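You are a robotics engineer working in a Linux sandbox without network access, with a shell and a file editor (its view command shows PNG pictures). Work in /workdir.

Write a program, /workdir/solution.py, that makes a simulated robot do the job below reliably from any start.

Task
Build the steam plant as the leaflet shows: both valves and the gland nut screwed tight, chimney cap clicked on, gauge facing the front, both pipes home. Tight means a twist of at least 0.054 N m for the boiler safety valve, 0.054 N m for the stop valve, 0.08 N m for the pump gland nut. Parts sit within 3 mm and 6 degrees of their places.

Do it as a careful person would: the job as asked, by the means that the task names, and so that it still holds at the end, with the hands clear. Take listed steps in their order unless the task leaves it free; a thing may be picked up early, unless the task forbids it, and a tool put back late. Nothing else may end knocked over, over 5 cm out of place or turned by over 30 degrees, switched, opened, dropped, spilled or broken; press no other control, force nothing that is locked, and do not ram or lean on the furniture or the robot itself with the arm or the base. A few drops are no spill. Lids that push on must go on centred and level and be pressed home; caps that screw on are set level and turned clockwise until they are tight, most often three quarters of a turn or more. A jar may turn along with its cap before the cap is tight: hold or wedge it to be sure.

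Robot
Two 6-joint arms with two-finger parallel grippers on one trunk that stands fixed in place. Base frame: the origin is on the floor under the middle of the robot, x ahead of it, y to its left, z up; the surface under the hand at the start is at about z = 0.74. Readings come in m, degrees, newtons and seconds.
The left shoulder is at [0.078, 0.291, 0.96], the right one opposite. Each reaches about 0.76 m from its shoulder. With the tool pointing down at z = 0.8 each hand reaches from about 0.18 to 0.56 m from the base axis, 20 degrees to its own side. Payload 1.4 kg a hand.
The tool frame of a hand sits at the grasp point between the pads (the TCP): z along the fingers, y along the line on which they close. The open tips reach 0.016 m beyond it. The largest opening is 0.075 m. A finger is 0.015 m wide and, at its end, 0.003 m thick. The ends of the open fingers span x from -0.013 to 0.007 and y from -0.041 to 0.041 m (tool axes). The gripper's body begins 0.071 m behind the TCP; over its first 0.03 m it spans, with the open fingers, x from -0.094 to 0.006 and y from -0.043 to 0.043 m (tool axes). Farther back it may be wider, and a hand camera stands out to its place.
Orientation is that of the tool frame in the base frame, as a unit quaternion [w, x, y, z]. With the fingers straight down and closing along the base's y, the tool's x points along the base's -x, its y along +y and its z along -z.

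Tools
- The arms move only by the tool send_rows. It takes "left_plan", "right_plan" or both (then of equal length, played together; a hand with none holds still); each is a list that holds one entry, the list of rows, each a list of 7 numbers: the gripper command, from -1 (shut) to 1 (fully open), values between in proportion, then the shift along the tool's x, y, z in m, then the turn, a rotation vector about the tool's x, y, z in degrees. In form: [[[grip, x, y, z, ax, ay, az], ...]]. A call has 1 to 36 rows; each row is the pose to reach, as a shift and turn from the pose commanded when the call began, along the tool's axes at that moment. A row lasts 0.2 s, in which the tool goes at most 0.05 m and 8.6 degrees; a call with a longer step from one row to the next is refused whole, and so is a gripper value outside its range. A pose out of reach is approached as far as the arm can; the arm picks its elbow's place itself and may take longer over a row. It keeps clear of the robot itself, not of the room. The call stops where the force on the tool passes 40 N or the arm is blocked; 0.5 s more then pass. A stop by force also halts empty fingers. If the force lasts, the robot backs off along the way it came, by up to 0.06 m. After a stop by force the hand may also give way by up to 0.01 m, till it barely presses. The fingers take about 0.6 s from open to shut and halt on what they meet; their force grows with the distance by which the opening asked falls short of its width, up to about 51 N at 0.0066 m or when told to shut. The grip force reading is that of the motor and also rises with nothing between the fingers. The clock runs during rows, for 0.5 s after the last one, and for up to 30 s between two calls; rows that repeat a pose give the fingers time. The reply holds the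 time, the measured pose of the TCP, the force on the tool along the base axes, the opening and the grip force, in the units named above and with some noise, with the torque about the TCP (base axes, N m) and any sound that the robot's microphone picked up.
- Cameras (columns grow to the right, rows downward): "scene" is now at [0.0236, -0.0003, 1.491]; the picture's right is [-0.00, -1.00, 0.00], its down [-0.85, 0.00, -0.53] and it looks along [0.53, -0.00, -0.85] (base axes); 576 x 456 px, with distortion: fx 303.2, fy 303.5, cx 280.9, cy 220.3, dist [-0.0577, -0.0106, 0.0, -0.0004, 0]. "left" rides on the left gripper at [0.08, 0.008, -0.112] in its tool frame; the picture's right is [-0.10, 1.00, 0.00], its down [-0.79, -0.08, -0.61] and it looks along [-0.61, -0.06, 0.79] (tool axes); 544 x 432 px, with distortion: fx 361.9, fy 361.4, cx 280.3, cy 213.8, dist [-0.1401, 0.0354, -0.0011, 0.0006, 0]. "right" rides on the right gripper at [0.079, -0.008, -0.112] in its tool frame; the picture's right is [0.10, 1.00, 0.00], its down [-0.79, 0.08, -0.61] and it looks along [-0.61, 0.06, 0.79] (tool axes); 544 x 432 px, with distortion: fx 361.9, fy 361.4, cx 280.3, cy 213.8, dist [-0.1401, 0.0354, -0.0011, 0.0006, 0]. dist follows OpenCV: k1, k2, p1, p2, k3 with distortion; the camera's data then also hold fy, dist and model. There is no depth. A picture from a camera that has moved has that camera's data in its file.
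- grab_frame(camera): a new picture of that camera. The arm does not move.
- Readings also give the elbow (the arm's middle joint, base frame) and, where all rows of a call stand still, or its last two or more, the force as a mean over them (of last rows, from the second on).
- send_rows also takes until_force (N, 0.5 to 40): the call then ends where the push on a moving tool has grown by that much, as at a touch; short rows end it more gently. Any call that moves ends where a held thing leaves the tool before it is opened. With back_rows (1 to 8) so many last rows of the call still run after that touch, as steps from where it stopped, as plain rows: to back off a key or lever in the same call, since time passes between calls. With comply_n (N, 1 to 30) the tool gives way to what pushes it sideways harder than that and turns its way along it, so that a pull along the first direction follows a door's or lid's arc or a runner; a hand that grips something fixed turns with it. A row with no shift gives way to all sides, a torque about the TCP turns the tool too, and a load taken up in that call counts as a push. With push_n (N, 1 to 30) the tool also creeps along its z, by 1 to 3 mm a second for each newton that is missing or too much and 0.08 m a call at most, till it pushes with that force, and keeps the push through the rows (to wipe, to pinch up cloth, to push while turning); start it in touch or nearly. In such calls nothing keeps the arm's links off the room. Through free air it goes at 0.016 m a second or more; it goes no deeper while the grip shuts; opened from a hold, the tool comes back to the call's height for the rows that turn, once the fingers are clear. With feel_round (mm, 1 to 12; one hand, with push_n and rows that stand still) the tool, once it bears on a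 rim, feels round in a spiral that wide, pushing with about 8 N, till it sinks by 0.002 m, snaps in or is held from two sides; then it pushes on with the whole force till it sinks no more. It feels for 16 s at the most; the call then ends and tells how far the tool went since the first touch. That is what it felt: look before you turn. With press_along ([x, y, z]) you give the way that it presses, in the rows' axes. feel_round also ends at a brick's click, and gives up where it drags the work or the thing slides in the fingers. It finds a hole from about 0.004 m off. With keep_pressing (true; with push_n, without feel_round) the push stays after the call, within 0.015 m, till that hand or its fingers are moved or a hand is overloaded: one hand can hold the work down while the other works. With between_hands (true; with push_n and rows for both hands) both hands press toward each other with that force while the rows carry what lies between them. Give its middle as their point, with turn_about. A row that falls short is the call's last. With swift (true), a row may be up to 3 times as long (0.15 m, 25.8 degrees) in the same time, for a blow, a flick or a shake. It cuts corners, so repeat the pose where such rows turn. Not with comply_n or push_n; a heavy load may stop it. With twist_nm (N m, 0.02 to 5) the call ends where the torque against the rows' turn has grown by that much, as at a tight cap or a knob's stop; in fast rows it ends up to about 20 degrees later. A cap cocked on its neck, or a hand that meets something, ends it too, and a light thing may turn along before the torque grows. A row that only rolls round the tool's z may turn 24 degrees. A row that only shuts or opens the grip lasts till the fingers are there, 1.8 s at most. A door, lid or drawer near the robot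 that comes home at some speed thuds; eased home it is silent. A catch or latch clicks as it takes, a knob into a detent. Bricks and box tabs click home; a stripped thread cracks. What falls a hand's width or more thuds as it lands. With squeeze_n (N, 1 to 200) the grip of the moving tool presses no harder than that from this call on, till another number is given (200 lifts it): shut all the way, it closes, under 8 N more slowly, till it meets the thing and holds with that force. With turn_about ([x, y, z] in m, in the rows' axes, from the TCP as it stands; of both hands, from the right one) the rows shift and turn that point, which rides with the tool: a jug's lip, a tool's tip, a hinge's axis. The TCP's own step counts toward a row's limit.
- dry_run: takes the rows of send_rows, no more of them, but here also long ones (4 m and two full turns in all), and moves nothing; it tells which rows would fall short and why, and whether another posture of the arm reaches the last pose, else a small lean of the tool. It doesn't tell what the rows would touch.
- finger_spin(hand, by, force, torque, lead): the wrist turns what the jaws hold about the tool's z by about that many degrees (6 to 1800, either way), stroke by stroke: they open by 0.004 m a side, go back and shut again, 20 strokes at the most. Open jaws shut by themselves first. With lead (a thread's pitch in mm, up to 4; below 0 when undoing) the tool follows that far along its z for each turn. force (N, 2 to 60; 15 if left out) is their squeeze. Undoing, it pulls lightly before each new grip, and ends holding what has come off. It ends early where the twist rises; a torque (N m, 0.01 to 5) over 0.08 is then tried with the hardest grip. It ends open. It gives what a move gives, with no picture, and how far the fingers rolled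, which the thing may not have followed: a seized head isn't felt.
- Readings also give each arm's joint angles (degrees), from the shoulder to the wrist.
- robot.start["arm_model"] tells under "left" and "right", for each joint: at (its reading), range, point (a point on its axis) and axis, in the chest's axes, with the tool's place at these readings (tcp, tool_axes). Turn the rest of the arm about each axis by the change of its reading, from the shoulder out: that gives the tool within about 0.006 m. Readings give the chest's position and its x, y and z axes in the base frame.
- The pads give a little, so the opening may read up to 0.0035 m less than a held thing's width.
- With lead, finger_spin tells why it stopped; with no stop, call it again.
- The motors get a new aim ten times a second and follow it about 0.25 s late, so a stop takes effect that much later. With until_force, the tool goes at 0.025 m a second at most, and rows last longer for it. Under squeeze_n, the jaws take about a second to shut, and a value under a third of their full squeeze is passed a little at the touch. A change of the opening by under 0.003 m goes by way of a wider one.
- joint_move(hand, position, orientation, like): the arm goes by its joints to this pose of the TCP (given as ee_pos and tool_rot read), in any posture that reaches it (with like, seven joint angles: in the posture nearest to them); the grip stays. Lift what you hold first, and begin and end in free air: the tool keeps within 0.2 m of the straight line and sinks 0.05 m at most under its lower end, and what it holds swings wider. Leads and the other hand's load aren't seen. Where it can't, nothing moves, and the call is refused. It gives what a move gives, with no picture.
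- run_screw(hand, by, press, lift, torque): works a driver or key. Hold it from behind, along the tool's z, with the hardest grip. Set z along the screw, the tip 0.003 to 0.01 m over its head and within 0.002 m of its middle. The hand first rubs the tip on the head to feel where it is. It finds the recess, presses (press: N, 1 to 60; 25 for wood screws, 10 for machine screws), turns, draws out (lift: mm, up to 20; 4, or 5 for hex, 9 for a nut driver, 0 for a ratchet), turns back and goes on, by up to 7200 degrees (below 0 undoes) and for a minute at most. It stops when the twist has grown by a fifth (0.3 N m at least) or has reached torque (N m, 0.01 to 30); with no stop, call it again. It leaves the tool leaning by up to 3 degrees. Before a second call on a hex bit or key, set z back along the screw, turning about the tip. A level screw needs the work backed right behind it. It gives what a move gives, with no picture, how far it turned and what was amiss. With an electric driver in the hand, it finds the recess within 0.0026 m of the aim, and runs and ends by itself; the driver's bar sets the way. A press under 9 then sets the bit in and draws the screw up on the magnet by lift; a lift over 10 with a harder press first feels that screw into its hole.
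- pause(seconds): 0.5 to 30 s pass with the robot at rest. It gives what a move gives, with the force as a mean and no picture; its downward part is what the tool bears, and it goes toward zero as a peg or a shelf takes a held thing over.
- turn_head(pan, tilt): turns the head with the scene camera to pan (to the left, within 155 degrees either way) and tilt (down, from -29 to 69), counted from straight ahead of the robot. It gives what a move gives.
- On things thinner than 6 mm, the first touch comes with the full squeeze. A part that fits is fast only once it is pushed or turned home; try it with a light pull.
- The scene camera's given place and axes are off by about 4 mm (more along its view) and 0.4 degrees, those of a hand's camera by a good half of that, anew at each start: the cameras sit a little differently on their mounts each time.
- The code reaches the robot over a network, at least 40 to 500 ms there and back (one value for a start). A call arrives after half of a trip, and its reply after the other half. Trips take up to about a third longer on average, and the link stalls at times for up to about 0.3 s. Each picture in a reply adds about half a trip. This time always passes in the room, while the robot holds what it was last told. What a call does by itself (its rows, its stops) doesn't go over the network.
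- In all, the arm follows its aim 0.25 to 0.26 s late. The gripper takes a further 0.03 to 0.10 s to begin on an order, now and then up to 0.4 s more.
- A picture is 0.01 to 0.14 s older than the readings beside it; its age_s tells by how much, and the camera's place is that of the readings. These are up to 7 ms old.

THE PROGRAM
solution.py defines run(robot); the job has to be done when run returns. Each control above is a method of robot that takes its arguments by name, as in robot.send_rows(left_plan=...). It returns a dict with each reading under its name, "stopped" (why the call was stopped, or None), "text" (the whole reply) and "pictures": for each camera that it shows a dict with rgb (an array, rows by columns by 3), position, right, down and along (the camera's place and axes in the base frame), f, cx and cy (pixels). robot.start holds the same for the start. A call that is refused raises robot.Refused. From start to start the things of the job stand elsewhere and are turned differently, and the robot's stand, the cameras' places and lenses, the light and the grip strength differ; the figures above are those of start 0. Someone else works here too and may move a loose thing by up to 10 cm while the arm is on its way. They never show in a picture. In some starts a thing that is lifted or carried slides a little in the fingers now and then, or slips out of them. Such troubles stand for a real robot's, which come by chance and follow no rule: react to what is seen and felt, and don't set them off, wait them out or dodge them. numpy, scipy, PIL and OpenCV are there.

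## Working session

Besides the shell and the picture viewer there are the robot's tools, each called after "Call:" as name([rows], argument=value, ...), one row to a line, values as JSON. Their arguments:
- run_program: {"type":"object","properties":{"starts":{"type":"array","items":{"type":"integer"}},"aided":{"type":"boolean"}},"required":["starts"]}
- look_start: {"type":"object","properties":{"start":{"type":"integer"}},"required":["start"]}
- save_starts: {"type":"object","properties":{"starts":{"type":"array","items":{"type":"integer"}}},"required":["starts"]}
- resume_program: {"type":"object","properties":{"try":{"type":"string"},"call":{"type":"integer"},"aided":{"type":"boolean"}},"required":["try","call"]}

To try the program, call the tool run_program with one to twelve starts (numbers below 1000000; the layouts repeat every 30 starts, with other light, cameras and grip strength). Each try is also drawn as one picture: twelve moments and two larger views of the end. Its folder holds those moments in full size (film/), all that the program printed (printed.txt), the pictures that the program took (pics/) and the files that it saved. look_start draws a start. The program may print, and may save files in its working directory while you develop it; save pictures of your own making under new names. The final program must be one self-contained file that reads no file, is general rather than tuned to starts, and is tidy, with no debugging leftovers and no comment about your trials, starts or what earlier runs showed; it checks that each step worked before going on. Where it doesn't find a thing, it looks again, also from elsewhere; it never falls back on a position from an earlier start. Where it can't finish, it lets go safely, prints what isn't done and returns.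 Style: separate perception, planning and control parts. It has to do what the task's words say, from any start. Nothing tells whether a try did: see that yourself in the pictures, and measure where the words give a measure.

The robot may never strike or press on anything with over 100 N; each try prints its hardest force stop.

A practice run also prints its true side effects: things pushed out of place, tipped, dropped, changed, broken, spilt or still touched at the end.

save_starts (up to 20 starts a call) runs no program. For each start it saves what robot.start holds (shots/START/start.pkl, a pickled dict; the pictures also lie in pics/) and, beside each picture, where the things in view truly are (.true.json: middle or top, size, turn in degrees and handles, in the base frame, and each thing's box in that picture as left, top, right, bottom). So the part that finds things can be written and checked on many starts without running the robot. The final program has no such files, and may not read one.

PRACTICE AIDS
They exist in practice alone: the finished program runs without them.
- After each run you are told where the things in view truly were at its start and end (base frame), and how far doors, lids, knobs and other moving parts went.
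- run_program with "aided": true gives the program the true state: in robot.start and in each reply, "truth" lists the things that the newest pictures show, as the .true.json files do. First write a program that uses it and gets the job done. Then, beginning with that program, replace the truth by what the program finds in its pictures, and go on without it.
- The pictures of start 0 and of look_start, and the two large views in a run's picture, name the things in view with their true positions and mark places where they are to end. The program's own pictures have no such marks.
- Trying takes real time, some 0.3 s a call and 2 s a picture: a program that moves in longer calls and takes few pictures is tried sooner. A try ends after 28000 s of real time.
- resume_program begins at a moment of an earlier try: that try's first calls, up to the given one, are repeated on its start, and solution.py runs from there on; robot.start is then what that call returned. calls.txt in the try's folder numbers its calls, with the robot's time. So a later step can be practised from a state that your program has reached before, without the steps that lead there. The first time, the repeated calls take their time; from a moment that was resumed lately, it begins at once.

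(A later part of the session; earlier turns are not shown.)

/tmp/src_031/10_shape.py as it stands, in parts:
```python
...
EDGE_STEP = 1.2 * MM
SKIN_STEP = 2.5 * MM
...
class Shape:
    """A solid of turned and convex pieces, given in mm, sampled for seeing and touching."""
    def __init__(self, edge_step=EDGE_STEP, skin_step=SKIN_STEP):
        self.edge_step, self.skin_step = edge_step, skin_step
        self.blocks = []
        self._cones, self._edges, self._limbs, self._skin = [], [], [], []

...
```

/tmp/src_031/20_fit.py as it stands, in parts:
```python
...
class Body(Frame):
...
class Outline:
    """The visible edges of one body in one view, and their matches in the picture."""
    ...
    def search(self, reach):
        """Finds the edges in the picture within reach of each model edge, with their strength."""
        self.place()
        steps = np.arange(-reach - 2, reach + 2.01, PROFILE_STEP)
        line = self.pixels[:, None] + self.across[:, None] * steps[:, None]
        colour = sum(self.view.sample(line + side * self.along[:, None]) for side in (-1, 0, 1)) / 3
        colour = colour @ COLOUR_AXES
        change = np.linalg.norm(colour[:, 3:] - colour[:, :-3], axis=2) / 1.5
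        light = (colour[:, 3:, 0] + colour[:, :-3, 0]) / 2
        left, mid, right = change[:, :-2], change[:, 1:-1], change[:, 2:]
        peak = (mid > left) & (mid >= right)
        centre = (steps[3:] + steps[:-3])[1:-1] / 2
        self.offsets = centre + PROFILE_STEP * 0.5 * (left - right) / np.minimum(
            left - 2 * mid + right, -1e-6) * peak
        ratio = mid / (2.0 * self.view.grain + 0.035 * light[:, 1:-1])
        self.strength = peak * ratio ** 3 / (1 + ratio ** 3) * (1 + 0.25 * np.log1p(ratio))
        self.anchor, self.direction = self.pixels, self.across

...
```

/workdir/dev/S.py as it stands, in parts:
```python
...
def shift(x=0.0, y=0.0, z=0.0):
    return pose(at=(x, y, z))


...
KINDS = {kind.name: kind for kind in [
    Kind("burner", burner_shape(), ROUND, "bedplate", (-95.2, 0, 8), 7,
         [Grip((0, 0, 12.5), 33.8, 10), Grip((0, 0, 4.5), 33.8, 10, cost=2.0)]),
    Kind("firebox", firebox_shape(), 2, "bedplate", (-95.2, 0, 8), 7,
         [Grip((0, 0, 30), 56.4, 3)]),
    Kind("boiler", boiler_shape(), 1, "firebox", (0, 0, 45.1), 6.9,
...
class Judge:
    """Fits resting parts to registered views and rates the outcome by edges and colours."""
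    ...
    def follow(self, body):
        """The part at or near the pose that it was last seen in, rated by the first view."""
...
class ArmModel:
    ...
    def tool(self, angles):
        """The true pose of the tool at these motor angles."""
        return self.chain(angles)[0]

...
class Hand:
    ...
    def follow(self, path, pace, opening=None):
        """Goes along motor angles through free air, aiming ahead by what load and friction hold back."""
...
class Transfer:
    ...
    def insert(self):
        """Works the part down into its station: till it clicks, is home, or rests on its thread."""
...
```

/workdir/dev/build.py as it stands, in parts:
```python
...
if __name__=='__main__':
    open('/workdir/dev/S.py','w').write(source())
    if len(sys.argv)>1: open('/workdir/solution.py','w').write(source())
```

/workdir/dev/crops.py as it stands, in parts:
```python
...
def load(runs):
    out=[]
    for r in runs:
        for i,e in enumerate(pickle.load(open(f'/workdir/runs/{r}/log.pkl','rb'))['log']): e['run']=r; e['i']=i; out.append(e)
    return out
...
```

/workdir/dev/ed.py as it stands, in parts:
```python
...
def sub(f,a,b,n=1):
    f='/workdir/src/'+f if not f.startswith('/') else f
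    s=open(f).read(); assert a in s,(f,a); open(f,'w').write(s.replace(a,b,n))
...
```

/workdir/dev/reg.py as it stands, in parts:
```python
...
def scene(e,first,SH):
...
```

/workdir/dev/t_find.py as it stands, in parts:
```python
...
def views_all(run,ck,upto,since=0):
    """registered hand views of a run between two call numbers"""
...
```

```bash
cd /workdir && cat > /tmp/q1.py <<'E'
from t_find import *
np.set_printoptions(precision=1,suppress=True,linewidth=200)
run='031_start165'
print(sorted(int(s.split('ck')[-1][:-4]) for s in glob.glob(f'/workdir/runs/{run}/m/ck*.pkl')))
B,k=pickle.load(open(f'/workdir/runs/{run}/m/ck94.pkl','rb')) if os.path.exists(f'/workdir/runs/{run}/m/ck94.pkl') else pickle.load(open(sorted(glob.glob(f'/workdir/runs/{run}/m/ck1[0-9][0-9].pkl'))[0],'rb'))
raw=pickle.load(open(f'/workdir/runs/{run}/raw.pkl','rb'))
for r in raw:
    if 115<=r[0]<=126:
        m=B.rig.hands[r[1]=='right'].model; t=m.tool(r[8]); ta=m.tool(r[7])
        print(r[0],r[1],r[2],'q',r[8]/DEG,'aim',r[7]/DEG,r[9],'tcp',t[:3,3]*1e3,'z',t[:3,2], 'aimtcp',ta[:3,3]*1e3)
E
dev/py /tmp/q1.py; grep -n "" runs/031_start165/calls.txt | sed -n 121,126p; cat src/32_space.py src/36_sight.py
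```

```text
[40, 68, 95, 163, 194, 273, 356, 359, 362, 381, 383, 387, 414, 445, 520, 544, 546, 574, 601, 630, 703, 770, 791, 824, 838, 869, 969, 997, 999, 1031, 1061, 1103]
115 left follow q [ -2.4  37.9 -30.2  -9.2  -0.3  33.3] aim [ -2.4  38.1 -30.8  -8.7  -0.3  33.2] [-3.   1.1 -0.2] tcp [454.1 262.8 952.4] z [ 0. -0. -1.] aimtcp [454.2 263.4 953.5]
116 right follow q [ 42.9  49.  -20.7 -59.5  28.1 -58. ] aim [ 42.5  48.9 -21.  -59.3  28.7 -58.3] [-2.3 -2.6  0.3] tcp [378.7 163.4 877.8] z [ 0.1  0.6 -0.8] aimtcp [381.  162.7 881.6]
118 right follow q [  60.7   51.3    9.2 -117.7  -15.6 -103.3] aim [  60.5   51.2    9.4 -118.   -15.8 -103.2] [-0.7 -1.2  1.1] tcp [353.3 237.4 815.4] z [ 0.7  0.5 -0.5] aimtcp [355.1 236.3 816.6]
120 right follow q [-49.6   1.4   3.1 -13.4   1.6  -1.9] aim [-50.8   1.5   3.2 -13.2   2.3  -1.2] [-1.7  2.4 -2.7] tcp [ 224.  -499.7 1019.1] z [ 0.1 -0.1 -1. ] aimtcp [ 220.3 -501.3 1018.1]
121 left follow q [ -1.3  29.8 -10.8 -19.1   0.2 -58.2] aim [ -1.1  29.7 -10.5 -19.7   0.3 -58.3] [-0.5  0.9  0.3] tcp [438.8 331.6 924.2] z [-0. -0. -1.] aimtcp [440.  332.8 923.8]
124 left follow q [ 15.6  25.4  17.6 -52.9 -39.2 -72.3] aim [ 15.7  25.4  17.6 -52.9 -39.3 -72.2] [ 0.  -0.8 -0.2] tcp [442.8 333.8 844.9] z [ 0.3 -0.6 -0.8] aimtcp [442.8 334.3 845.1]
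125 left follow q [ 50.7  -2.1   6.  -15.2   0.2   4.9] aim [ 50.8  -2.5   5.9 -14.8   0.7   5.3] [-0.5 -0.9 -1.6] tcp [ 220.6  501.3 1020.5] z [ 0.1  0.1 -1. ] aimtcp [ 218.8  500.9 1023.1]
121:121 213.8 s send_rows
122:122 214.0 s grab_frame
123:123 217.4 s send_rows
124:124 218.2 s joint_move
125:125 222.2 s send_rows
126:126 224.0 s turn_head

# =============================================================================
# Planning: free space and paths
# =============================================================================

CELL = 1.5 * MM
MAP_LOW, MAP_SIZE = np.array([0.15, -0.75]), np.array([620, 1040])
MARGINS = np.array([0, 1, 2, 4, 8, 14]) * CELL
TRANSIT_MARGIN, CRUISE, LOADED_CRUISE = MARGINS[-1], 0.1, 0.05
FINGERS = {side: finger_shape(side) for side in (1, -1)}
SLIDERS = {side: slider_shape(side) for side in (1, -1)}
PALM, CAMERA = palm_shape(), camera_shape()
LINK_RADII = np.array([70, 70, 70, 55, 58, 58, 58, 65]) * MM
GRIPPER_BALLS = np.array([(-44, 0, -166, 68), (-44, 0, -125, 45), (-70, 30, -78, 36), (-70, -30, -78, 36),
                          (-15, 30, -78, 42), (-15, -30, -78, 42), (-25, 0, -35, 45), (0, 0, -5, 38),
                          (40, 0, -118, 15), (87, 0, -121, 22)]) * MM
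FOREARM_BALLS = slice(4, 9)
ARM_GAP, STAND_GAP = 42 * MM, 9 * MM


def thinned(points, step):
    return points[np.unique(np.floor(points / step), axis=0, return_index=True)[1]]


def padded(shape):
    return thinned(shape.skin + 4 * MM * shape.skin_normal, 14 * MM)


FINGER_CLOUD = np.vstack([FINGERS[1].hull, thinned(FINGERS[1].edges[FINGERS[1].edges[:, 2] > -0.01, :3], 2.5 * MM),
                          thinned(FINGERS[1].skin[FINGERS[1].skin[:, 2] > -0.02], 6 * MM),
                          thinned(FINGERS[1].skin[FINGERS[1].skin[:, 2] <= -0.02], 10 * MM)])
PAD_CLOUD = np.vstack([thinned(FINGER_CLOUD[FINGER_CLOUD[:, 2] > -0.02], 6 * MM),
                       thinned(FINGER_CLOUD[(FINGER_CLOUD[:, 2] <= -0.02) & (FINGER_CLOUD[:, 1] < MM)], 12 * MM)])
PALM_CLOUD, CAMERA_CLOUD, SLIDER_CLOUD = padded(PALM), padded(CAMERA), padded(SLIDERS[1])


def gripper_cloud(model, opening):
    """Points on the gripper and its camera, in the tool frame."""
    half = np.vstack([FINGER_CLOUD, SLIDER_CLOUD[SLIDER_CLOUD[:, 1] > 0]]) + Y_AXIS * opening / 2
    return np.vstack([half, half * [1, -1, 1], PALM_CLOUD, carry(model.mount, CAMERA_CLOUD)])


def swept_fingers(opening, new_opening):
    """Points that the fingers pass as the jaws move, in the tool frame."""
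    half = np.vstack([PAD_CLOUD + Y_AXIS * width / 2 for width in np.linspace(opening, new_opening, 6)])
    return np.vstack([half, half * [1, -1, 1]])


def solid_cloud(model, opening):
    """Points on the gripper and between its fingers, in the tool frame."""
    return np.vstack([gripper_cloud(model, opening), swept_fingers(0, opening)])


def gripper_balls(tools):
    return GRIPPER_BALLS[:, :3] @ np.swapaxes(tools[..., :3, :3], -1, -2) + tools[..., None, :3, 3]


def arm_balls(model, angles):
    """Centres and radii of balls that enclose an arm."""
    tool, places, _ = model.chain(angles)
    links = [places[..., i, :] * (1 - share) + places[..., i + 1, :] * share
             for i in (1, 2) for share in (0.25, 0.5, 0.75, 1)]
    return np.concatenate([np.stack(links, -2), gripper_balls(tool)], -2), np.r_[LINK_RADII, GRIPPER_BALLS[:, 3]]


def stand_gap(model, tools):
    """The least distance between a gripper and the robot's stand: its plate and the arm's column."""
    x, y, z = np.moveaxis(gripper_balls(tools) - model.base[:3, 3], -1, 0)
    plate = np.hypot((x - 0.1).clip(0), (z + 0.098).clip(0))
    column = np.sqrt(x ** 2 + y ** 2 + (z + 0.035).clip(0) ** 2) - 0.085
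    return (np.minimum(plate, column) - GRIPPER_BALLS[:, 3]).min(-1)


def arm_gap(model, angles, other_model, other_angles):
    """The least distance between two arms."""
    (ours, our_radii), (theirs, their_radii) = arm_balls(model, angles), arm_balls(other_model, other_angles)
    apart = np.linalg.norm(ours[..., None, :] - theirs, axis=-1)
    return (apart - our_radii[:, None] - their_radii).min((-1, -2))


class Space:
    """Height maps of the things on the table, grown by each of the margins."""

    def __init__(self, scene, without=(), also=()):
        self.things = [scene.leaflet, *scene.holders, *also]
        self.things += [body for body in scene.parts.values() if body not in without]
        pins = BEDPLATE.skin[BEDPLATE.skin[:, 2] > 8 * MM]
        points = np.vstack([carry(body.world, body.shape.skin) for body in self.things]
                           + [carry(scene.bedplate.world, pins)])
        self.tall = cKDTree(thinned(points[points[:, 2] > BOARD_TOP + 40 * MM], 6 * MM))
        heights = np.zeros(MAP_SIZE, np.float32)
        np.maximum.at(heights.reshape(-1), self.cells(points), points[:, 2])
        self.maps = []
        for step in np.round(np.diff(MARGINS) / CELL).astype(int):
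            disc = cv2.getStructuringElement(cv2.MORPH_ELLIPSE, (2 * step + 1,) * 2)
            heights = cv2.dilate(heights, disc) + np.float32(step * CELL)
            self.maps.append(heights.reshape(-1))
        grid = np.stack(np.meshgrid(*map(np.arange, MAP_SIZE // 2), indexing="ij"), -1) * 2 * CELL
        floor = cv2.dilate(np.float32(scene.ground(grid + MAP_LOW + CELL)), np.ones((3, 3)))
        self.floor = np.kron(floor, np.ones((2, 2), np.float32)).reshape(-1)

    @staticmethod
    def cells(points):
        row, column = (np.int32((points[..., i] - MAP_LOW[i]) / CELL).clip(0, MAP_SIZE[i] - 1) for i in (0, 1))
        return row * MAP_SIZE[1] + column

    def measure(self, poses, cloud):
        """For each pose of a point cloud, the margin it keeps from things and its height over the floor."""
        margins, heights = [np.zeros(0)], [np.zeros(0)]
        for first in range(0, len(poses), 300):
            batch = np.float32(poses[first:first + 300])
            points = np.float32(cloud) @ np.swapaxes(batch[:, :3, :3], 1, 2) + batch[:, None, :3, 3]
            cells, z = self.cells(points).reshape(-1), points[..., 2].reshape(-1)
            level, near = np.full(len(batch), len(self.maps)), np.arange(len(z))
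            for i in reversed(range(len(self.maps))):
                near = near[z[near] < self.maps[i][cells[near]]]
                level[near // len(cloud)] = i
            margins.append(MARGINS[level])
            heights.append((z - self.floor[cells]).reshape(len(batch), -1).min(1))
        return np.concatenate(margins), np.concatenate(heights)

    def room(self, poses, cloud):
        return np.minimum(*self.measure(poses, cloud))

    def forearm_gap(self, model, angles):
        """The least distance between an arm's forearm or wrist and the tall things."""
        centres, radii = arm_balls(model, angles)
        apart = self.tall.query(centres[..., FOREARM_BALLS, :], distance_upper_bound=0.12)[0]
        return (apart - radii[FOREARM_BALLS]).min(-1)


def fine_path(corners, step=1.5 * DEG):
    return np.vstack([corners[0]] + [np.linspace(a, b, int(abs(b - a).max() / step) + 2)[1:]
                                     for a, b in zip(corners, corners[1:])])


def plan_path(space, model, start, goal, clouds, other_model, other_angles, cruise, berth, detours):
    """Joint angles that lead from start to goal clear of things and of the other arm, or None.

    The margins grow with the distance from either end, up to the share berth of the usual ones."""
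    ends = np.array([start, goal])
    end_tools = model.tool(ends)
    at_ends = [np.array(space.measure(end_tools, cloud)) - MM for cloud in clouds]
    least_gap = min(ARM_GAP, arm_gap(model, ends, other_model, other_angles).min() - 5 * MM)
    least_stand_gap = min(STAND_GAP, stand_gap(model, end_tools).min() - 3 * MM)
    least_forearm_gap = min(10 * MM, space.forearm_gap(model, ends).min() - 3 * MM)

    def clear(corners):
        path = fine_path(corners)
        tools = model.tool(path)
        apart = tools[:, None, :3, 3] - end_tools[:, :3, 3]
        away = np.linalg.norm(apart, axis=2) + 0.1 * abs(path[:, None] - ends).max(2) - 0.02
        aside = np.linalg.norm(apart[..., :2], axis=2) - 0.04
        for cloud, (end_room, end_height) in zip(clouds, at_ends):
            room, height = space.measure(tools, cloud)
            least_room = berth * (end_room + 0.2 * away.clip(0)).min(1).clip(max=TRANSIT_MARGIN - MM)
            least_height = np.minimum(end_height, 0.7 * berth * end_height) + 0.6 * berth * aside.clip(0)
            if (room < least_room).any() or (height <= least_height.min(1).clip(max=berth * cruise)).any():
                return False
        return (stand_gap(model, tools).min() > least_stand_gap
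                and space.forearm_gap(model, path).min() > least_forearm_gap
                and arm_gap(model, path, other_model, other_angles).min() > least_gap)

    def raised(angles, tool):
        """The arm lifted straight up, or by its shoulder, and drawn in by its elbow."""
        options = [model.solve(shift(z=up) @ tool) for up in (0.03, 0.07, 0.12)]
        options += [angles + np.array([0, -up - pull, pull, -0.3 * pull, 0, 0]) * DEG
                    for up, pull in ((5, 0), (10, 0), (18, 0), (28, 0), (8, 15), (15, 25), (25, 30))]
        return [via for via in options if model.leeway(via) > DEG and clear([angles, via])] + [angles]

    def allowed(via):
        x, _, z = model.tool(via)[:3, 3]
        return model.leeway(via) > DEG and x > 0.2 and z < 1.15

    def effort(corners):
        """Short ways are best, and low ones, where a load would not fall far."""
        top = model.tool(fine_path(corners, 10 * DEG))[:, 2, 3].max()
        return abs(np.diff(corners, axis=0)[:, :4]).max(1).sum() + 8 * top

    trees = [[[end, via] for via in raised(end, tool)] for end, tool in zip(ends, end_tools)]
    return connect(trees, clear, allowed, effort, detours)


def connect(trees, clear, allowed, effort, detours):
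    """Joins two trees of branches by a clear line, growing them at random till there is one."""
    for out, back in sorted(itertools.product(*trees), key=lambda pair: effort(pair[0] + pair[1][::-1])):
        if clear([out[-1], back[-1]]):
            return fine_path(out + back[::-1])
    rng = np.random.default_rng(0)
    for side in (0, 1) * detours:
        branch = trees[side][rng.integers(len(trees[side]))]
        via = branch[-1] + rng.normal([0, -8, 3, 0, 0, 0], 15) * DEG
        if allowed(via) and clear([branch[-1], via]):
            trees[side].append(branch + [via])
            nearest = min(trees[1 - side], key=lambda other: abs(other[-1] - via)[:4].sum())
            if clear([via, nearest[-1]]):
                return fine_path((branch + [via] + nearest[::-1])[::-1 if side else 1])
    return None

# =============================================================================
# Planning: where to look from
# =============================================================================

LINK = Shape(20 * MM, 20 * MM).rod(WHITE, 42, -40, 300).done()
SIGHT = unit([0, -0.14, 1])
GAZES = np.array([tool_rotation(*np.array(angles) * DEG) for angles in itertools.product(
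    range(-60, 61, 15), range(-20, 71, 10), range(-90, 91, 30))])
DISTANCES = (0.19, 0.22, 0.26, 0.31, 0.38, 0.46)


def gripper_bodies(tool, opening):
    bodies = [Body("palm", PALM, np.eye(4), tool)]
    for side in (1, -1):
        place = shift(y=side * opening / 2)
        bodies += [Body("finger", FINGERS[side], place, tool),
                   Body("slider", SLIDERS[side], place, tool)]
    return bodies


def arm_bodies(model, angles, opening):
    """The gripper, its camera and the long links."""
    tool, places, _ = model.chain(angles)
    links = [Body("link", LINK, pose(basis(b - a), a)) for a, b in zip(places[1:3], places[2:4])]
    return gripper_bodies(Frame(tool), opening) + links + [Body("camera", CAMERA, tool @ model.mount)]


def viewpoints(model, target):
    """Motor angles and camera poses from which a hand's camera looks at a point."""
    rots = rotation(UP * heading(target - model.base[:3, 3])) @ GAZES
    tools = np.tile(np.eye(4), (len(DISTANCES), len(rots), 1, 1))
    tools[..., :3, :3] = rots
    tools[..., :3, 3] = [target - rots @ carry(model.mount, SIGHT * distance) for distance in DISTANCES]
    tools = tools.reshape(-1, 4, 4)
    return model.solve(tools), tools


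def plan_view(space, hand, marks, hiding, other_model, other_path, eyes, slope, along):
    """Motor angles for a hand to see the marks from, or None.

    It looks across the other eyes' sight, and in part along a direction if one is given."""
    model, target = hand.model, marks.mean(0)
    angles, tools = viewpoints(model, target)
    sights = (tools @ model.mount)[:, :3, 3] - target
    cost = (0.5 * posture_cost(model, angles, tools) + 12 * np.linalg.norm(sights, axis=1)
            + ((np.arcsin(unit(sights)[:, 2]) - slope) / (25 * DEG)) ** 2
            + 0.3 * abs(angles - hand.angles).max(1))
    for eye in eyes:
        cost += 0.6 / (np.sin(angle_between(sights, eye - target)) ** 2 + 0.02)
    if along is not None:
        cost += 2 * (1 - abs(unit(sights) @ along) / 0.55).clip(0)
    order = np.argsort(cost)[:np.isfinite(cost).sum()]
    for other_angles in other_path:
        order = order[arm_gap(model, angles[order], other_model, other_angles) > ARM_GAP + 10 * MM]
    order = order[space.forearm_gap(model, angles[order]) > 15 * MM][:900]
    order = order[space.room(tools[order], solid_cloud(model, WIDEST)) > 11 * MM]
    best, least = None, np.inf
    for i in order[:60]:
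        if cost[i] < least:
            camera = Camera(hand.optics, tools[i] @ model.mount)
            seen = camera.sees(marks, hiding + gripper_bodies(Frame(tools[i]), WIDEST)).mean()
            if seen > 0.2 and cost[i] + 6 * (1 - seen) < least:
                best, least = angles[i], cost[i] + 6 * (1 - seen)
    return best
```

```bash
cd /workdir && grep -n "sight strainer\|FOUND strainer\|LEG strainer\|NOTE.*strainer\|NOTE found" runs/031_start151/log.txt | cut -c1-190 | cut -d: -f2-; ls runs/031_start151/m | grep strainer | tr '\n' ' '; echo; grep -n "sight strainer\|FOUND strainer\|LEG strainer\|NOTE.*strainer\|NOTE found" runs/031_start171/log.txt | cut -c1-190| cut -d: -f2-; ls runs/031_start171/m | grep strainer | tr '\n' ' '; cat dev/row.py
```

```text
[39] NOTE found {'strainer': np.float64(0.75)} missing [] 
[165] NOTE found {} missing [] 
[532] NOTE found {} missing [] 
[719] === LEG strainer right [0.41 0.11 0.76] pick 10@1 put 10@60 width 18 
[721] sight strainer q 0.74 moved [0.1 0.1 0.5] r[-0.3 -0.2 -0.6]
[723] sight strainer q 0.74 moved [-0. -0.1 -0.2] r[0.4 -0.3 -0.1]
[742] === LEG strainer left [0.4 -0.31 0.75] pick 29@60 put 60@-60 width 18 
[745] sight strainer q 0.57 moved [1.7 -4.4 -0.2] l[1. 0.6 0.3]
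[745] NOTE trouble: the strainer is not where it was 
[791] FOUND strainer [398.88 90.34 757.45] q 0.62 TRUE [0.402, 0.087, 0.758] yaw 150.0 tilt 90 z [0.745, 0.77] 
[791] === LEG strainer right [0.4 -0.31 0.75] pick 41@61 put 50@90 width 18 
[793] sight strainer q 0.33 moved [-0.1 0.1 0.4] r[0.2 -0.5 -0.5]
[793] NOTE trouble: the strainer is not where it was 
[835] NOTE trouble: the strainer is nowhere to be seen 
[871] FOUND strainer [395.25 92.74 756.72] q 0.60 TRUE [0.402, 0.087, 0.758] yaw 150.0 tilt 90 z [0.745, 0.77] 
[871] === LEG strainer left [0.4 0.09 0.75] pick 33@36 put 60@45 width 18 
[873] sight strainer q 0.55 moved [3.7 -2.1 0.5] l[0.5 1.8 -0.7]
[873] NOTE trouble: the strainer is not where it was 
[920] NOTE trouble: the strainer is nowhere to be seen 
[950] FOUND strainer [398.68 90.65 757.75] q 0.61 TRUE [0.402, 0.087, 0.758] yaw 150.0 tilt 90 z [0.745, 0.77] 
[950] === LEG strainer left [0.4 -0.31 0.75] pick 31@60 put 60@-60 width 18 
[952] sight strainer q 0.77 moved [0.1 0.1 -0.] l[0.4 0.2 0.]
[954] sight strainer q 0.71 moved [0.1 0.2 0.] l[-1.5 1.2 0.3]
[969] === LEG strainer right final pick 20@-0 put 20@30 width 18 
[972] sight strainer q 0.60 moved [-0.1 0.3 -0.1] r[-0.1 -0.9 -0.5]
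[972] NOTE trouble: the strainer is not where it was 
[984] FOUND strainer [402.21 -304.12 771.3] q 0.83 TRUE [0.404, -0.307, 0.771] yaw -117.0 tilt 0 z [0.749, 0.793] 
[984] === LEG strainer right final pick 20@26 put 20@30 width 18 
[986] sight strainer q 0.60 moved [-0. -0. 0.] r[0.2 -1. -0.4]
[988] sight strainer q 0.63 moved [0. 0.1 0.] r[-0.5 0.1 0.2]
1016_strainer.jpg 742_strainer.jpg 745_strainer.jpg 793_strainer.jpg 873_strainer.jpg 969_strainer.jpg 972_strainer.jpg 
[38] NOTE found {} missing [] 
[569] === LEG strainer left [0.35 0.37 0.76] pick 1@-0 put 0@-107 width 18 
[572] sight strainer q 0.84 moved [-4.8 0.1 0.4] l[1.7 0.4 0.4]
[572] NOTE trouble: the strainer lies otherwise than planned 
[572] === LEG strainer left [0.45 0.46 0.76] pick 1@-1 put 0@120 width 18 
[574] sight strainer q 0.88 moved [0. -0. -0.2] l[1.2 0.6 -0.2]
[576] sight strainer q 0.83 moved [0.1 -0. -0.2] l[0.5 0.1 0.9]
[591] === LEG strainer left [0.36 0.31 0.75] pick 40@30 put 50@-105 width 18 
[594] sight strainer q 0.43 moved [-1.4 1.8 -0.] l[0.1 -0.2 0.3]
[594] NOTE trouble: the strainer is not where it was 
[636] FOUND strainer [427.48 449.82 757.75] q 0.74 TRUE [0.424, 0.449, 0.758] yaw -60.0 tilt 90 z [0.747, 0.769] 
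[636] === LEG strainer left [0.36 0.31 0.75] pick 50@29 put 40@-120 width 18 
[638] sight strainer q 0.39 moved [0.1 -0. 0.] l[0.4 0.1 0.8]
[638] NOTE trouble: the strainer is not where it was 
[686] FOUND strainer [427.16 449.85 757.93] q 0.70 TRUE [0.424, 0.449, 0.758] yaw -60.0 tilt 90 z [0.747, 0.769] 
[686] === LEG strainer left [0.45 0.38 0.76] pick 0@-151 put 0@90 width 18 
[688] sight strainer q 0.70 moved [0.4 -0.2 -0.3] l[0.1 0.2 1.]
[690] sight strainer q 0.76 moved [-0. 0.1 0.2] l[-0.1 -0.3 0.3]
[705] === LEG strainer left [0.36 0.31 0.75] pick 50@0 put 40@-120 width 18 
[708] sight strainer q 0.26 moved [-2.8 0.1 -1.3] l[0.2 -0.5 -0.3]
[708] NOTE trouble: the strainer is not where it was 
[755] FOUND strainer [549.54 227.74 766.48] q 0.63 TRUE [0.426, 0.38, 0.758] yaw -91.0 tilt 90 z [0.747, 0.769] 
[755] NOTE trouble: there is no way to take the strainer to its seat 
[795] FOUND strainer [428.02 379.41 756.96] q 0.63 TRUE [0.426, 0.38, 0.758] yaw -91.0 tilt 90 z [0.747, 0.769] 
[795] === LEG strainer left [0.36 0.29 0.76] pick 0@-1 put 0@-0 width 18 
[797] sight strainer q 0.59 moved [0.6 0.3 1.1] l[0.2 -0.4 -0.1]
[799] sight strainer q 0.64 moved [0.2 0.1 0.4] l[0.4 0.4 0.7]
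[814] === LEG strainer left [0.36 -0.15 0.75] pick 30@-90 put 60@-60 width 18 
[816] sight strainer q 0.64 moved [1.5 -1.4 -1.] l[1. -1.3 0.7]
[816] NOTE trouble: the strainer is not where it was 
[866] FOUND strainer [358.9 309.88 757.89] q 0.66 TRUE [0.356, 0.309, 0.758] yaw 180.0 tilt 90 z [0.747, 0.768] 
[866] === LEG strainer left [0.36 0.39 0.75] pick 30@-90 put 60@-75 width 18 
[868] sight strainer q 0.22 moved [0.2 -0.1 -0.4] l[0.5 -0.1 -1.]
[868] NOTE trouble: the strainer is not where it was 
[914] FOUND strainer [359. 309.85 757.75] q 0.65 TRUE [0.356, 0.309, 0.758] yaw 180.0 tilt 90 z [0.747, 0.768] 
[914] === LEG strainer left [0.36 -0.15 0.75] pick 30@-90 put 60@-60 width 18 
[916] sight strainer q 0.60 moved [0.1 -0.5 -0.5] l[1.2 -0.7 1.]
[918] sight strainer q 0.61 moved [0.1 0. -0.] l[-0.3 -0.7 0.7]
[934] === LEG strainer left final pick 20@-65 put 20@-30 width 18 
[937] sight strainer q 0.74 moved [1.6 0.8 -1.3] l[2.1 0.2 0.3]
[939] sight strainer q 0.65 moved [0.1 -0.2 -0.2] l[1.5 0.1 0.1]
[939] NOTE trouble: the strainer is not where it was 
[951] FOUND strainer [357.62 -148.38 771.21] q 0.81 TRUE [0.357, -0.148, 0.771] yaw -49.0 tilt 0 z [0.749, 0.793] 
[951] === LEG strainer left final pick 20@-37 put 20@-30 width 18 
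[953] sight strainer q 0.65 moved [0. 0. -0.1] l[1. 0.2 0.2]
[955] sight strainer q 0.74 moved [0.1 0.2 -0.1] l[-0.5 0.2 -0.]
572_strainer.jpg 591_strainer.jpg 594_strainer.jpg 638_strainer.jpg 705_strainer.jpg 708_strainer.jpg 814_strainer.jpg 816_strainer.jpg 868_strainer.jpg 934_strainer.jpg 939_strainer.jpg 980_strainer.jpg import cv2,numpy as np,sys
a=[]
for n in sys.argv[2:]:
    n,_,k=n.partition(':'); i=cv2.imread(f'/workdir/runs/{sys.argv[1]}/m/{n}.jpg' if '/' not in n else f'/workdir/runs/{n}.jpg')
    t=[i[y:y+260,x:x+260] for y in range(0,i.shape[0],260) for x in range(0,i.shape[1],260)]; t=[x for x in t if x.mean()>3]
    a+=[t[int(j)] for j in k.split(',')] if k else t
n=min(6,len(a)); a+=[a[0]*0]*(-len(a)%n)
cv2.imwrite('/tmp/v.jpg',np.vstack([np.hstack(a[i:i+n]) for i in range(0,len(a),n)]))
```

```bash
cd /workdir && python3 dev/row.py 031_start171 591_strainer:0 594_strainer 638_strainer 705_strainer:0 708_strainer 814_strainer:0 816_strainer 868_strainer 934_strainer:0 939_strainer 031_start151/m/742_strainer:0 031_start151/m/745_strainer 031_start151/m/793_strainer 031_start151/m/873_strainer 031_start151/m/969_strainer:0 031_start151/m/972_strainer; grep -n "def strainer_shape" -A16 src/12_parts.py; grep -n '"strainer"' -A3 src/16_kinds.py
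```

```text
157:def strainer_shape(radius=9, foot=6.1, head=33.9, shoulder=39.8, knob=3, neck=42.5, top=44.5):
158-    shape = Shape().turned(STEEL, [(5, 6), (5, 0), (radius, 0), (radius, foot)], crease=0.6)
159-    shape.turned(MESH, [(radius, foot), (radius, head)], crease=0)
160-    return shape.turned(STEEL, [(radius, head), (radius, shoulder), (knob, neck), (knob, top),
161-                                (0, top)], crease=0.6).done()
162-
163-
164-def nut_shape(radius=11.7, bore=6.4, top=15.8):
165-    return Shape().tube(BRASS, radius, bore, 0, top).done()
166-
167-
168-def lid_shape(plug=21.5, seat=7.3, radius=25.2, rim=8.5, knob=6.9, neck=15.6, top=26.6):
169-    return Shape().turned(BRASS, [(0, 0), (plug, 0), (plug, seat), (radius, seat), (radius, rim),
170-                                  (knob, neck), (knob, top - 1.5), (knob - 1.5, top),
171-                                  (0, top)]).done()
172-
173-
104:    Kind("strainer", strainer_shape(), ROUND, "tank", (0, 0, 4), 12,
105-         [Grip((0, 0, 37), 18, 11), Grip((0, 0, 37), 18, 12, cost=1.0, front=2), Grip((0, 0, 26), 18, 6)],
106-         well=54, shy=8, play=1.8),
107-    Kind("gland nut", nut_shape(), ROUND, "pump", (0, 0, 65.8), 6.6,
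--
118:ENCLOSED = ("burner", "strainer")
119-PINNED_BY = {"firebox": "boiler", "boiler": "wide pipe", "pump": "wide pipe", "tank": "narrow pipe", "gland nut": "ram"}
120-
121-
```

View /tmp/v.jpg

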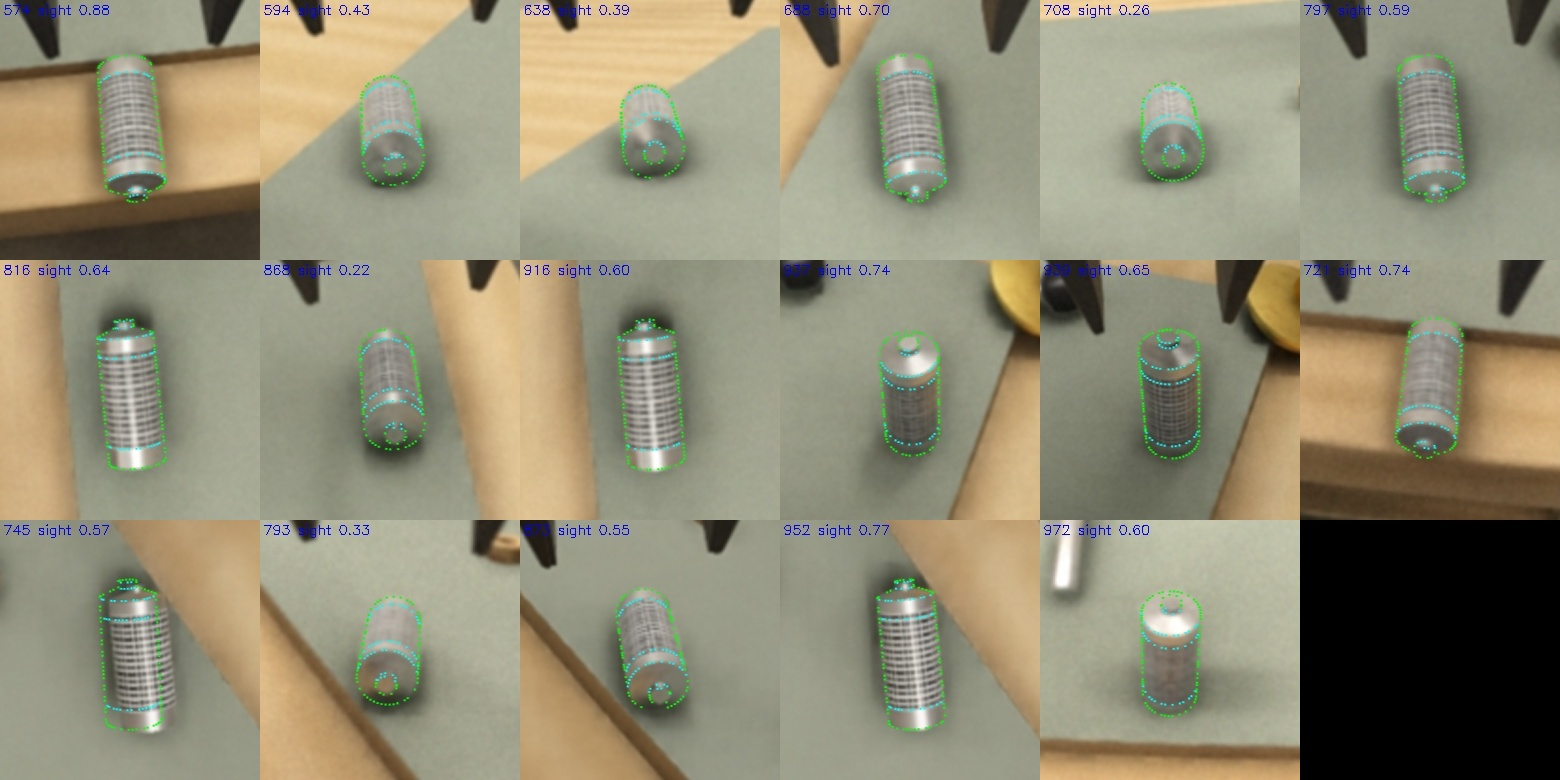

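```bash
cd /workdir && cat src/24_colour.py | sed -n 1,80p; sed -n 1,60p src/10_shape.py
```

```text
# =============================================================================
# Perception: what the colours of a picture speak for
# =============================================================================

# Brightness, redness and yellowness as logarithms, taken against the board's colour:
# for each material their means, spreads and correlations.
TONES = {
    BRASS: ((-0.26, 0.20, 0.47), (0.24, 0.06, 0.15), (-0.5, -0.5, 0.7)),
    COPPER: ((-0.37, 0.39, 0.26), (0.26, 0.14, 0.11), (-0.6, -0.6, 0.8)),
    BRONZE: ((-0.58, 0.36, 0.37), (0.19, 0.09, 0.10), (-0.6, -0.6, 0.85)),
    LAGGING: ((-0.96, 0.50, 0.34), (0.18, 0.08, 0.10), (-0.3, 0.2, 0.1)),
    BLACK: ((-1.20, 0.07, 0.00), (0.26, 0.06, 0.08), (0.0, 0.1, 0.7)),
    STEEL: ((0.04, 0.09, -0.02), (0.26, 0.07, 0.08), (-0.5, -0.5, 0.5)),
    MESH: ((-0.50, 0.08, 0.01), (0.15, 0.06, 0.06), (-0.2, -0.2, 0.8)),
    WHITE: ((0.22, 0.08, 0.01), (0.14, 0.03, 0.06), (0.0, 0.0, 0.7)),
    RED: ((-0.59, 0.88, 0.07), (0.17, 0.23, 0.06), (-0.6, -0.5, -0.1)),
    ENAMEL: ((-0.67, 0.82, 0.00), (0.11, 0.15, 0.03), (-0.2, -0.3, 0.0)),
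    MAT: ((-0.03, 0.00, 0.00), (0.12, 0.03, 0.03), (-0.6, -0.7, 0.8)),
    TABLE: ((0.08, 0.17, 0.18), (0.11, 0.03, 0.03), (-0.5, -0.4, 0.7)),
}
SURROUNDINGS = ((-0.02, 0, 0), (0.09, 0.02, 0.02), (-0.3, -0.3, 0.4))
TONE_AXES = np.float32([[1 / 3, 1 / 3, 1 / 3], [1, -1, 0], [0, 1, -1]]).T
PART_MATERIALS = range(RED + 1)
ODDS_SCALE = 50
USUAL_MAT = (145.0, 148.0, 128.0)


def tones(colours):
    return np.log(np.float32(colours) + 10) @ TONE_AXES


def likelihood(tone, mean, spread, links):
    """A heavy-tailed density of tones."""
    ab, ac, bc = links
    root = np.linalg.cholesky(np.array([[1, ab, ac], [ab, 1, bc], [ac, bc, 1]]) * np.outer(spread, spread))
    white = (tone - np.float32(mean)) @ np.float32(np.linalg.inv(root).T)
    return (1 + dot(white, white) / 5) ** -4 / np.float32(np.diag(root).prod())


def cover(mask, view, body):
    """Blanks a body's convex outline in a mask."""
    points = carry(inverse(view.world) @ body.world, body.shape.skin)
    points = points[points[:, 2] > 0.02]
    if len(points) > 2:
        outline = cv2.convexHull(np.int32(view.pixels(points).clip(-3000, 3000)))
        cv2.fillConvexPoly(mask, outline, 0)
        cv2.polylines(mask, [outline], True, 0, 5)


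def colour_evidence(view, scene):
    """For each pixel and material, the log odds that a part of that material shows there."""
    mat = scene.mat_tone(view)
    tone = tones(view.image) - mat
    window = 2 * int(0.07 * view.focal[0] / (view.world[2, 3] - TABLE_HEIGHT)) + 1
    around = tones(cv2.medianBlur(view.image, min(window, 151))) - mat
    ground = likelihood(tone - around, *SURROUNDINGS) + 0.3 * sum(
        likelihood(tone, *TONES[material]) for material in (MAT, TABLE))
    plate, paper = np.ones((2,) + tone.shape[:2], np.uint8)
    cover(plate, view, scene.bedplate)
    cover(paper, view, scene.leaflet)
    ground += likelihood(tone, *TONES[ENAMEL]) * (1 - plate)
    odds = np.stack([likelihood(tone, *TONES[material]) for material in PART_MATERIALS], -1)
    any_part = odds.mean(-1, keepdims=True) + 0.05
    odds = (odds + 0.08 * any_part) / (0.25 * ground[..., None] + 0.4 * any_part)
    for grey in STEEL, MESH, WHITE:
        odds[paper == 0, grey] = odds[paper == 0, grey].clip(max=0.4)
    return np.int8(np.log(odds).clip(-2, 2) * ODDS_SCALE)


def open_pixels(view, bodies):
    """The mask of pixels that neither the robot nor one of the bodies takes up."""
    mask = np.ones(view.size[::-1], np.uint8)
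    for body in view.screens + bodies:
        cover(mask, view, body)
    return mask

# =============================================================================
# Solid models
# =============================================================================

EDGE_STEP = 1.2 * MM
SKIN_STEP = 2.5 * MM
CREASE_WEIGHT = 0.5


def midpoints(length, step, most=60):
    count = int(np.clip(round(length / step), 1, most))
    return (np.arange(count) + 0.5) / count


class Shape:
    """A solid of turned and convex pieces, given in mm, sampled for seeing and touching."""

    def __init__(self, edge_step=EDGE_STEP, skin_step=SKIN_STEP):
        self.edge_step, self.skin_step = edge_step, skin_step
        self.blocks = []
        self._cones, self._edges, self._limbs, self._skin = [], [], [], []

    def turned(self, material, profile, at=(0, 0, 0), axis=UP, crease=CREASE_WEIGHT):
        """A body of revolution; the (radius, height) profile runs counter-clockwise."""
        profile, origin, axes = np.array(profile, float) * MM, np.array(at) * MM, basis(axis)
        runs = np.diff(profile, axis=0)
        normals = unit(np.stack([runs[:, 1], -runs[:, 0]], 1))

        def ring(radius, step):
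            angle = 2 * np.pi * midpoints(max(2 * np.pi * radius, 8 * step), step, 90)
            return np.outer(np.cos(angle), axes[:, 0]) + np.outer(np.sin(angle), axes[:, 1])

        for (r0, z0), (r1, z1), (nr, nz) in zip(profile, profile[1:], normals):
            if abs(z1 - z0) < 1e-5:
                z1 = z0 + 1e-5
            self._cones.append(np.r_[origin + axes[:, 2] * z0, axes[:, 2], z1 - z0, r0, r1])
            length = np.hypot(r1 - r0, z1 - z0)
            for share in midpoints(length, self.skin_step):
                r, z = r0 + (r1 - r0) * share, z0 + (z1 - z0) * share
                out = ring(r, self.skin_step)
                self._add_skin(origin + out * r + axes[:, 2] * z, out * nr + axes[:, 2] * nz,
                               material)
            if nr > 0.3:
                for share in midpoints(length, self.edge_step):
                    r, z = r0 + (r1 - r0) * share, z0 + (z1 - z0) * share
                    self._limbs.append(np.r_[origin + axes[:, 2] * z, axes[:, 2], r, nr, nz])
        for i, (r, z) in enumerate(profile):
            if r > 0:
                before, after = normals[max(i - 1, 0)], normals[min(i, len(normals) - 1)]
                sharp = before @ after < 0.65 or i in (0, len(profile) - 1)
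                out = ring(r, self.edge_step)
                self._add_edge(origin + out * r + axes[:, 2] * z, cross(axes[:, 2], out),
                               out * before[0] + axes[:, 2] * before[1],
                               out * after[0] + axes[:, 2] * after[1], crease * sharp)
        return self

    def rod(self, material, radius, low, high, **place):
        return self.turned(material, [(0, low), (radius, low), (radius, high), (0, high)], **place)
```

```bash
cd /workdir && python3 - <<'E'
import sys; sys.path.insert(0,'/workdir/dev')
from ed import *
sub('20_fit.py','''        ratio = mid / (2.0 * self.view.grain + 0.035 * light[:, 1:-1])''','''        ratio = mid / (2.0 * self.view.grain + 0.035 * light[:, 1:-1]) / self.body.shape.contrast''')
sub('10_shape.py','''    def __init__(self, edge_step=EDGE_STEP, skin_step=SKIN_STEP):
        self.edge_step, self.skin_step = edge_step, skin_step''','''    def __init__(self, edge_step=EDGE_STEP, skin_step=SKIN_STEP, contrast=1.0):
        self.edge_step, self.skin_step, self.contrast = edge_step, skin_step, contrast''')
E
python3 dev/build.py; cat > /tmp/q5.py <<'E'
from t_find import *
np.set_printoptions(precision=2,suppress=True,linewidth=200)
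Shape.contrast=1.0
K=KINDS['strainer']
cases=[('031_start171',591,594),('031_start171',636,638),('031_start171',705,708),('031_start171',795,797),('031_start171',814,816),('031_start171',866,868),('031_start171',934,939),('031_start151',742,745),('031_start151',791,793),('031_start151',871,873),('031_start151',969,972)]
for run,ck,n in cases:
    B,vs=views_all(run,ck,n,n); v=vs[0]; b=B.scene.parts['strainer']; b.shape=K.shape
    J=Judge(B.scene,[v]); row=[]
    for c in (1,.7,.5,.35):
        K.shape.contrast=c
        f=J.follow(b); nulls=[]
        for d in ((.04,0),(-.04,0),(0,.04),(0,-.04)):
            nb=Body('strainer',K.shape,shift(*d,0)@b.local)
            if len(Outline(v,nb))>30: nulls.append(J.follow(nb).quality)
        row.append(f'{f.quality:.2f} mv {np.linalg.norm(f.middle-b.middle)*1e3:.1f} null {np.mean(nulls):.2f}/{max(nulls):.2f}')
    print(n,' | '.join(row))
E
dev/py /tmp/q5.py
```

```text
594 0.45 mv 2.4 null 0.03/0.22 | 0.54 mv 2.4 null 0.06/0.27 | 0.61 mv 2.3 null 0.08/0.27 | 0.70 mv 2.3 null 0.13/0.32
638 0.43 mv 0.6 null 0.01/0.13 | 0.55 mv 0.6 null 0.02/0.15 | 0.61 mv 0.6 null 0.11/0.38 | 0.68 mv 0.6 null 0.18/0.49
708 0.24 mv 3.1 null -0.00/0.11 | 0.37 mv 3.0 null 0.02/0.18 | 0.48 mv 2.9 null 0.05/0.25 | 0.56 mv 2.3 null 0.12/0.37
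797 0.63 mv 5.9 null 0.09/0.23 | 0.69 mv 1.5 null 0.10/0.25 | 0.79 mv 5.8 null 0.15/0.56 | 0.82 mv 5.9 null 0.13/0.42
816 0.62 mv 2.1 null 0.10/0.22 | 0.76 mv 2.0 null 0.13/0.24 | 0.84 mv 2.2 null 0.08/0.29 | 0.88 mv 2.0 null 0.16/0.37
868 0.11 mv 2.4 null -0.04/0.21 | 0.24 mv 1.2 null -0.01/0.18 | 0.32 mv 1.7 null 0.00/0.21 | 0.39 mv 1.8 null 0.04/0.28
939 0.65 mv 2.2 null -0.00/0.14 | 0.76 mv 2.2 null 0.03/0.15 | 0.85 mv 2.2 null 0.08/0.22 | 0.91 mv 2.1 null 0.13/0.23
745 0.74 mv 2.6 null 0.11/0.32 | 0.76 mv 2.8 null 0.10/0.33 | 0.85 mv 1.5 null 0.12/0.42 | 0.84 mv 1.5 null 0.07/0.19
793 0.35 mv 1.5 null -0.01/0.10 | 0.50 mv 1.9 null 0.04/0.14 | 0.65 mv 2.1 null 0.01/0.21 | 0.72 mv 1.9 null 0.10/0.23
873 0.56 mv 9.4 null 0.13/0.31 | 0.67 mv 5.3 null 0.16/0.40 | 0.77 mv 9.5 null 0.20/0.51 | 0.79 mv 4.7 null 0.19/0.49
972 0.60 mv 0.2 null -0.09/-0.06 | 0.72 mv 0.3 null -0.07/-0.04 | 0.84 mv 0.2 null -0.03/0.03 | 0.94 mv 0.3 null 0.02/0.09
```

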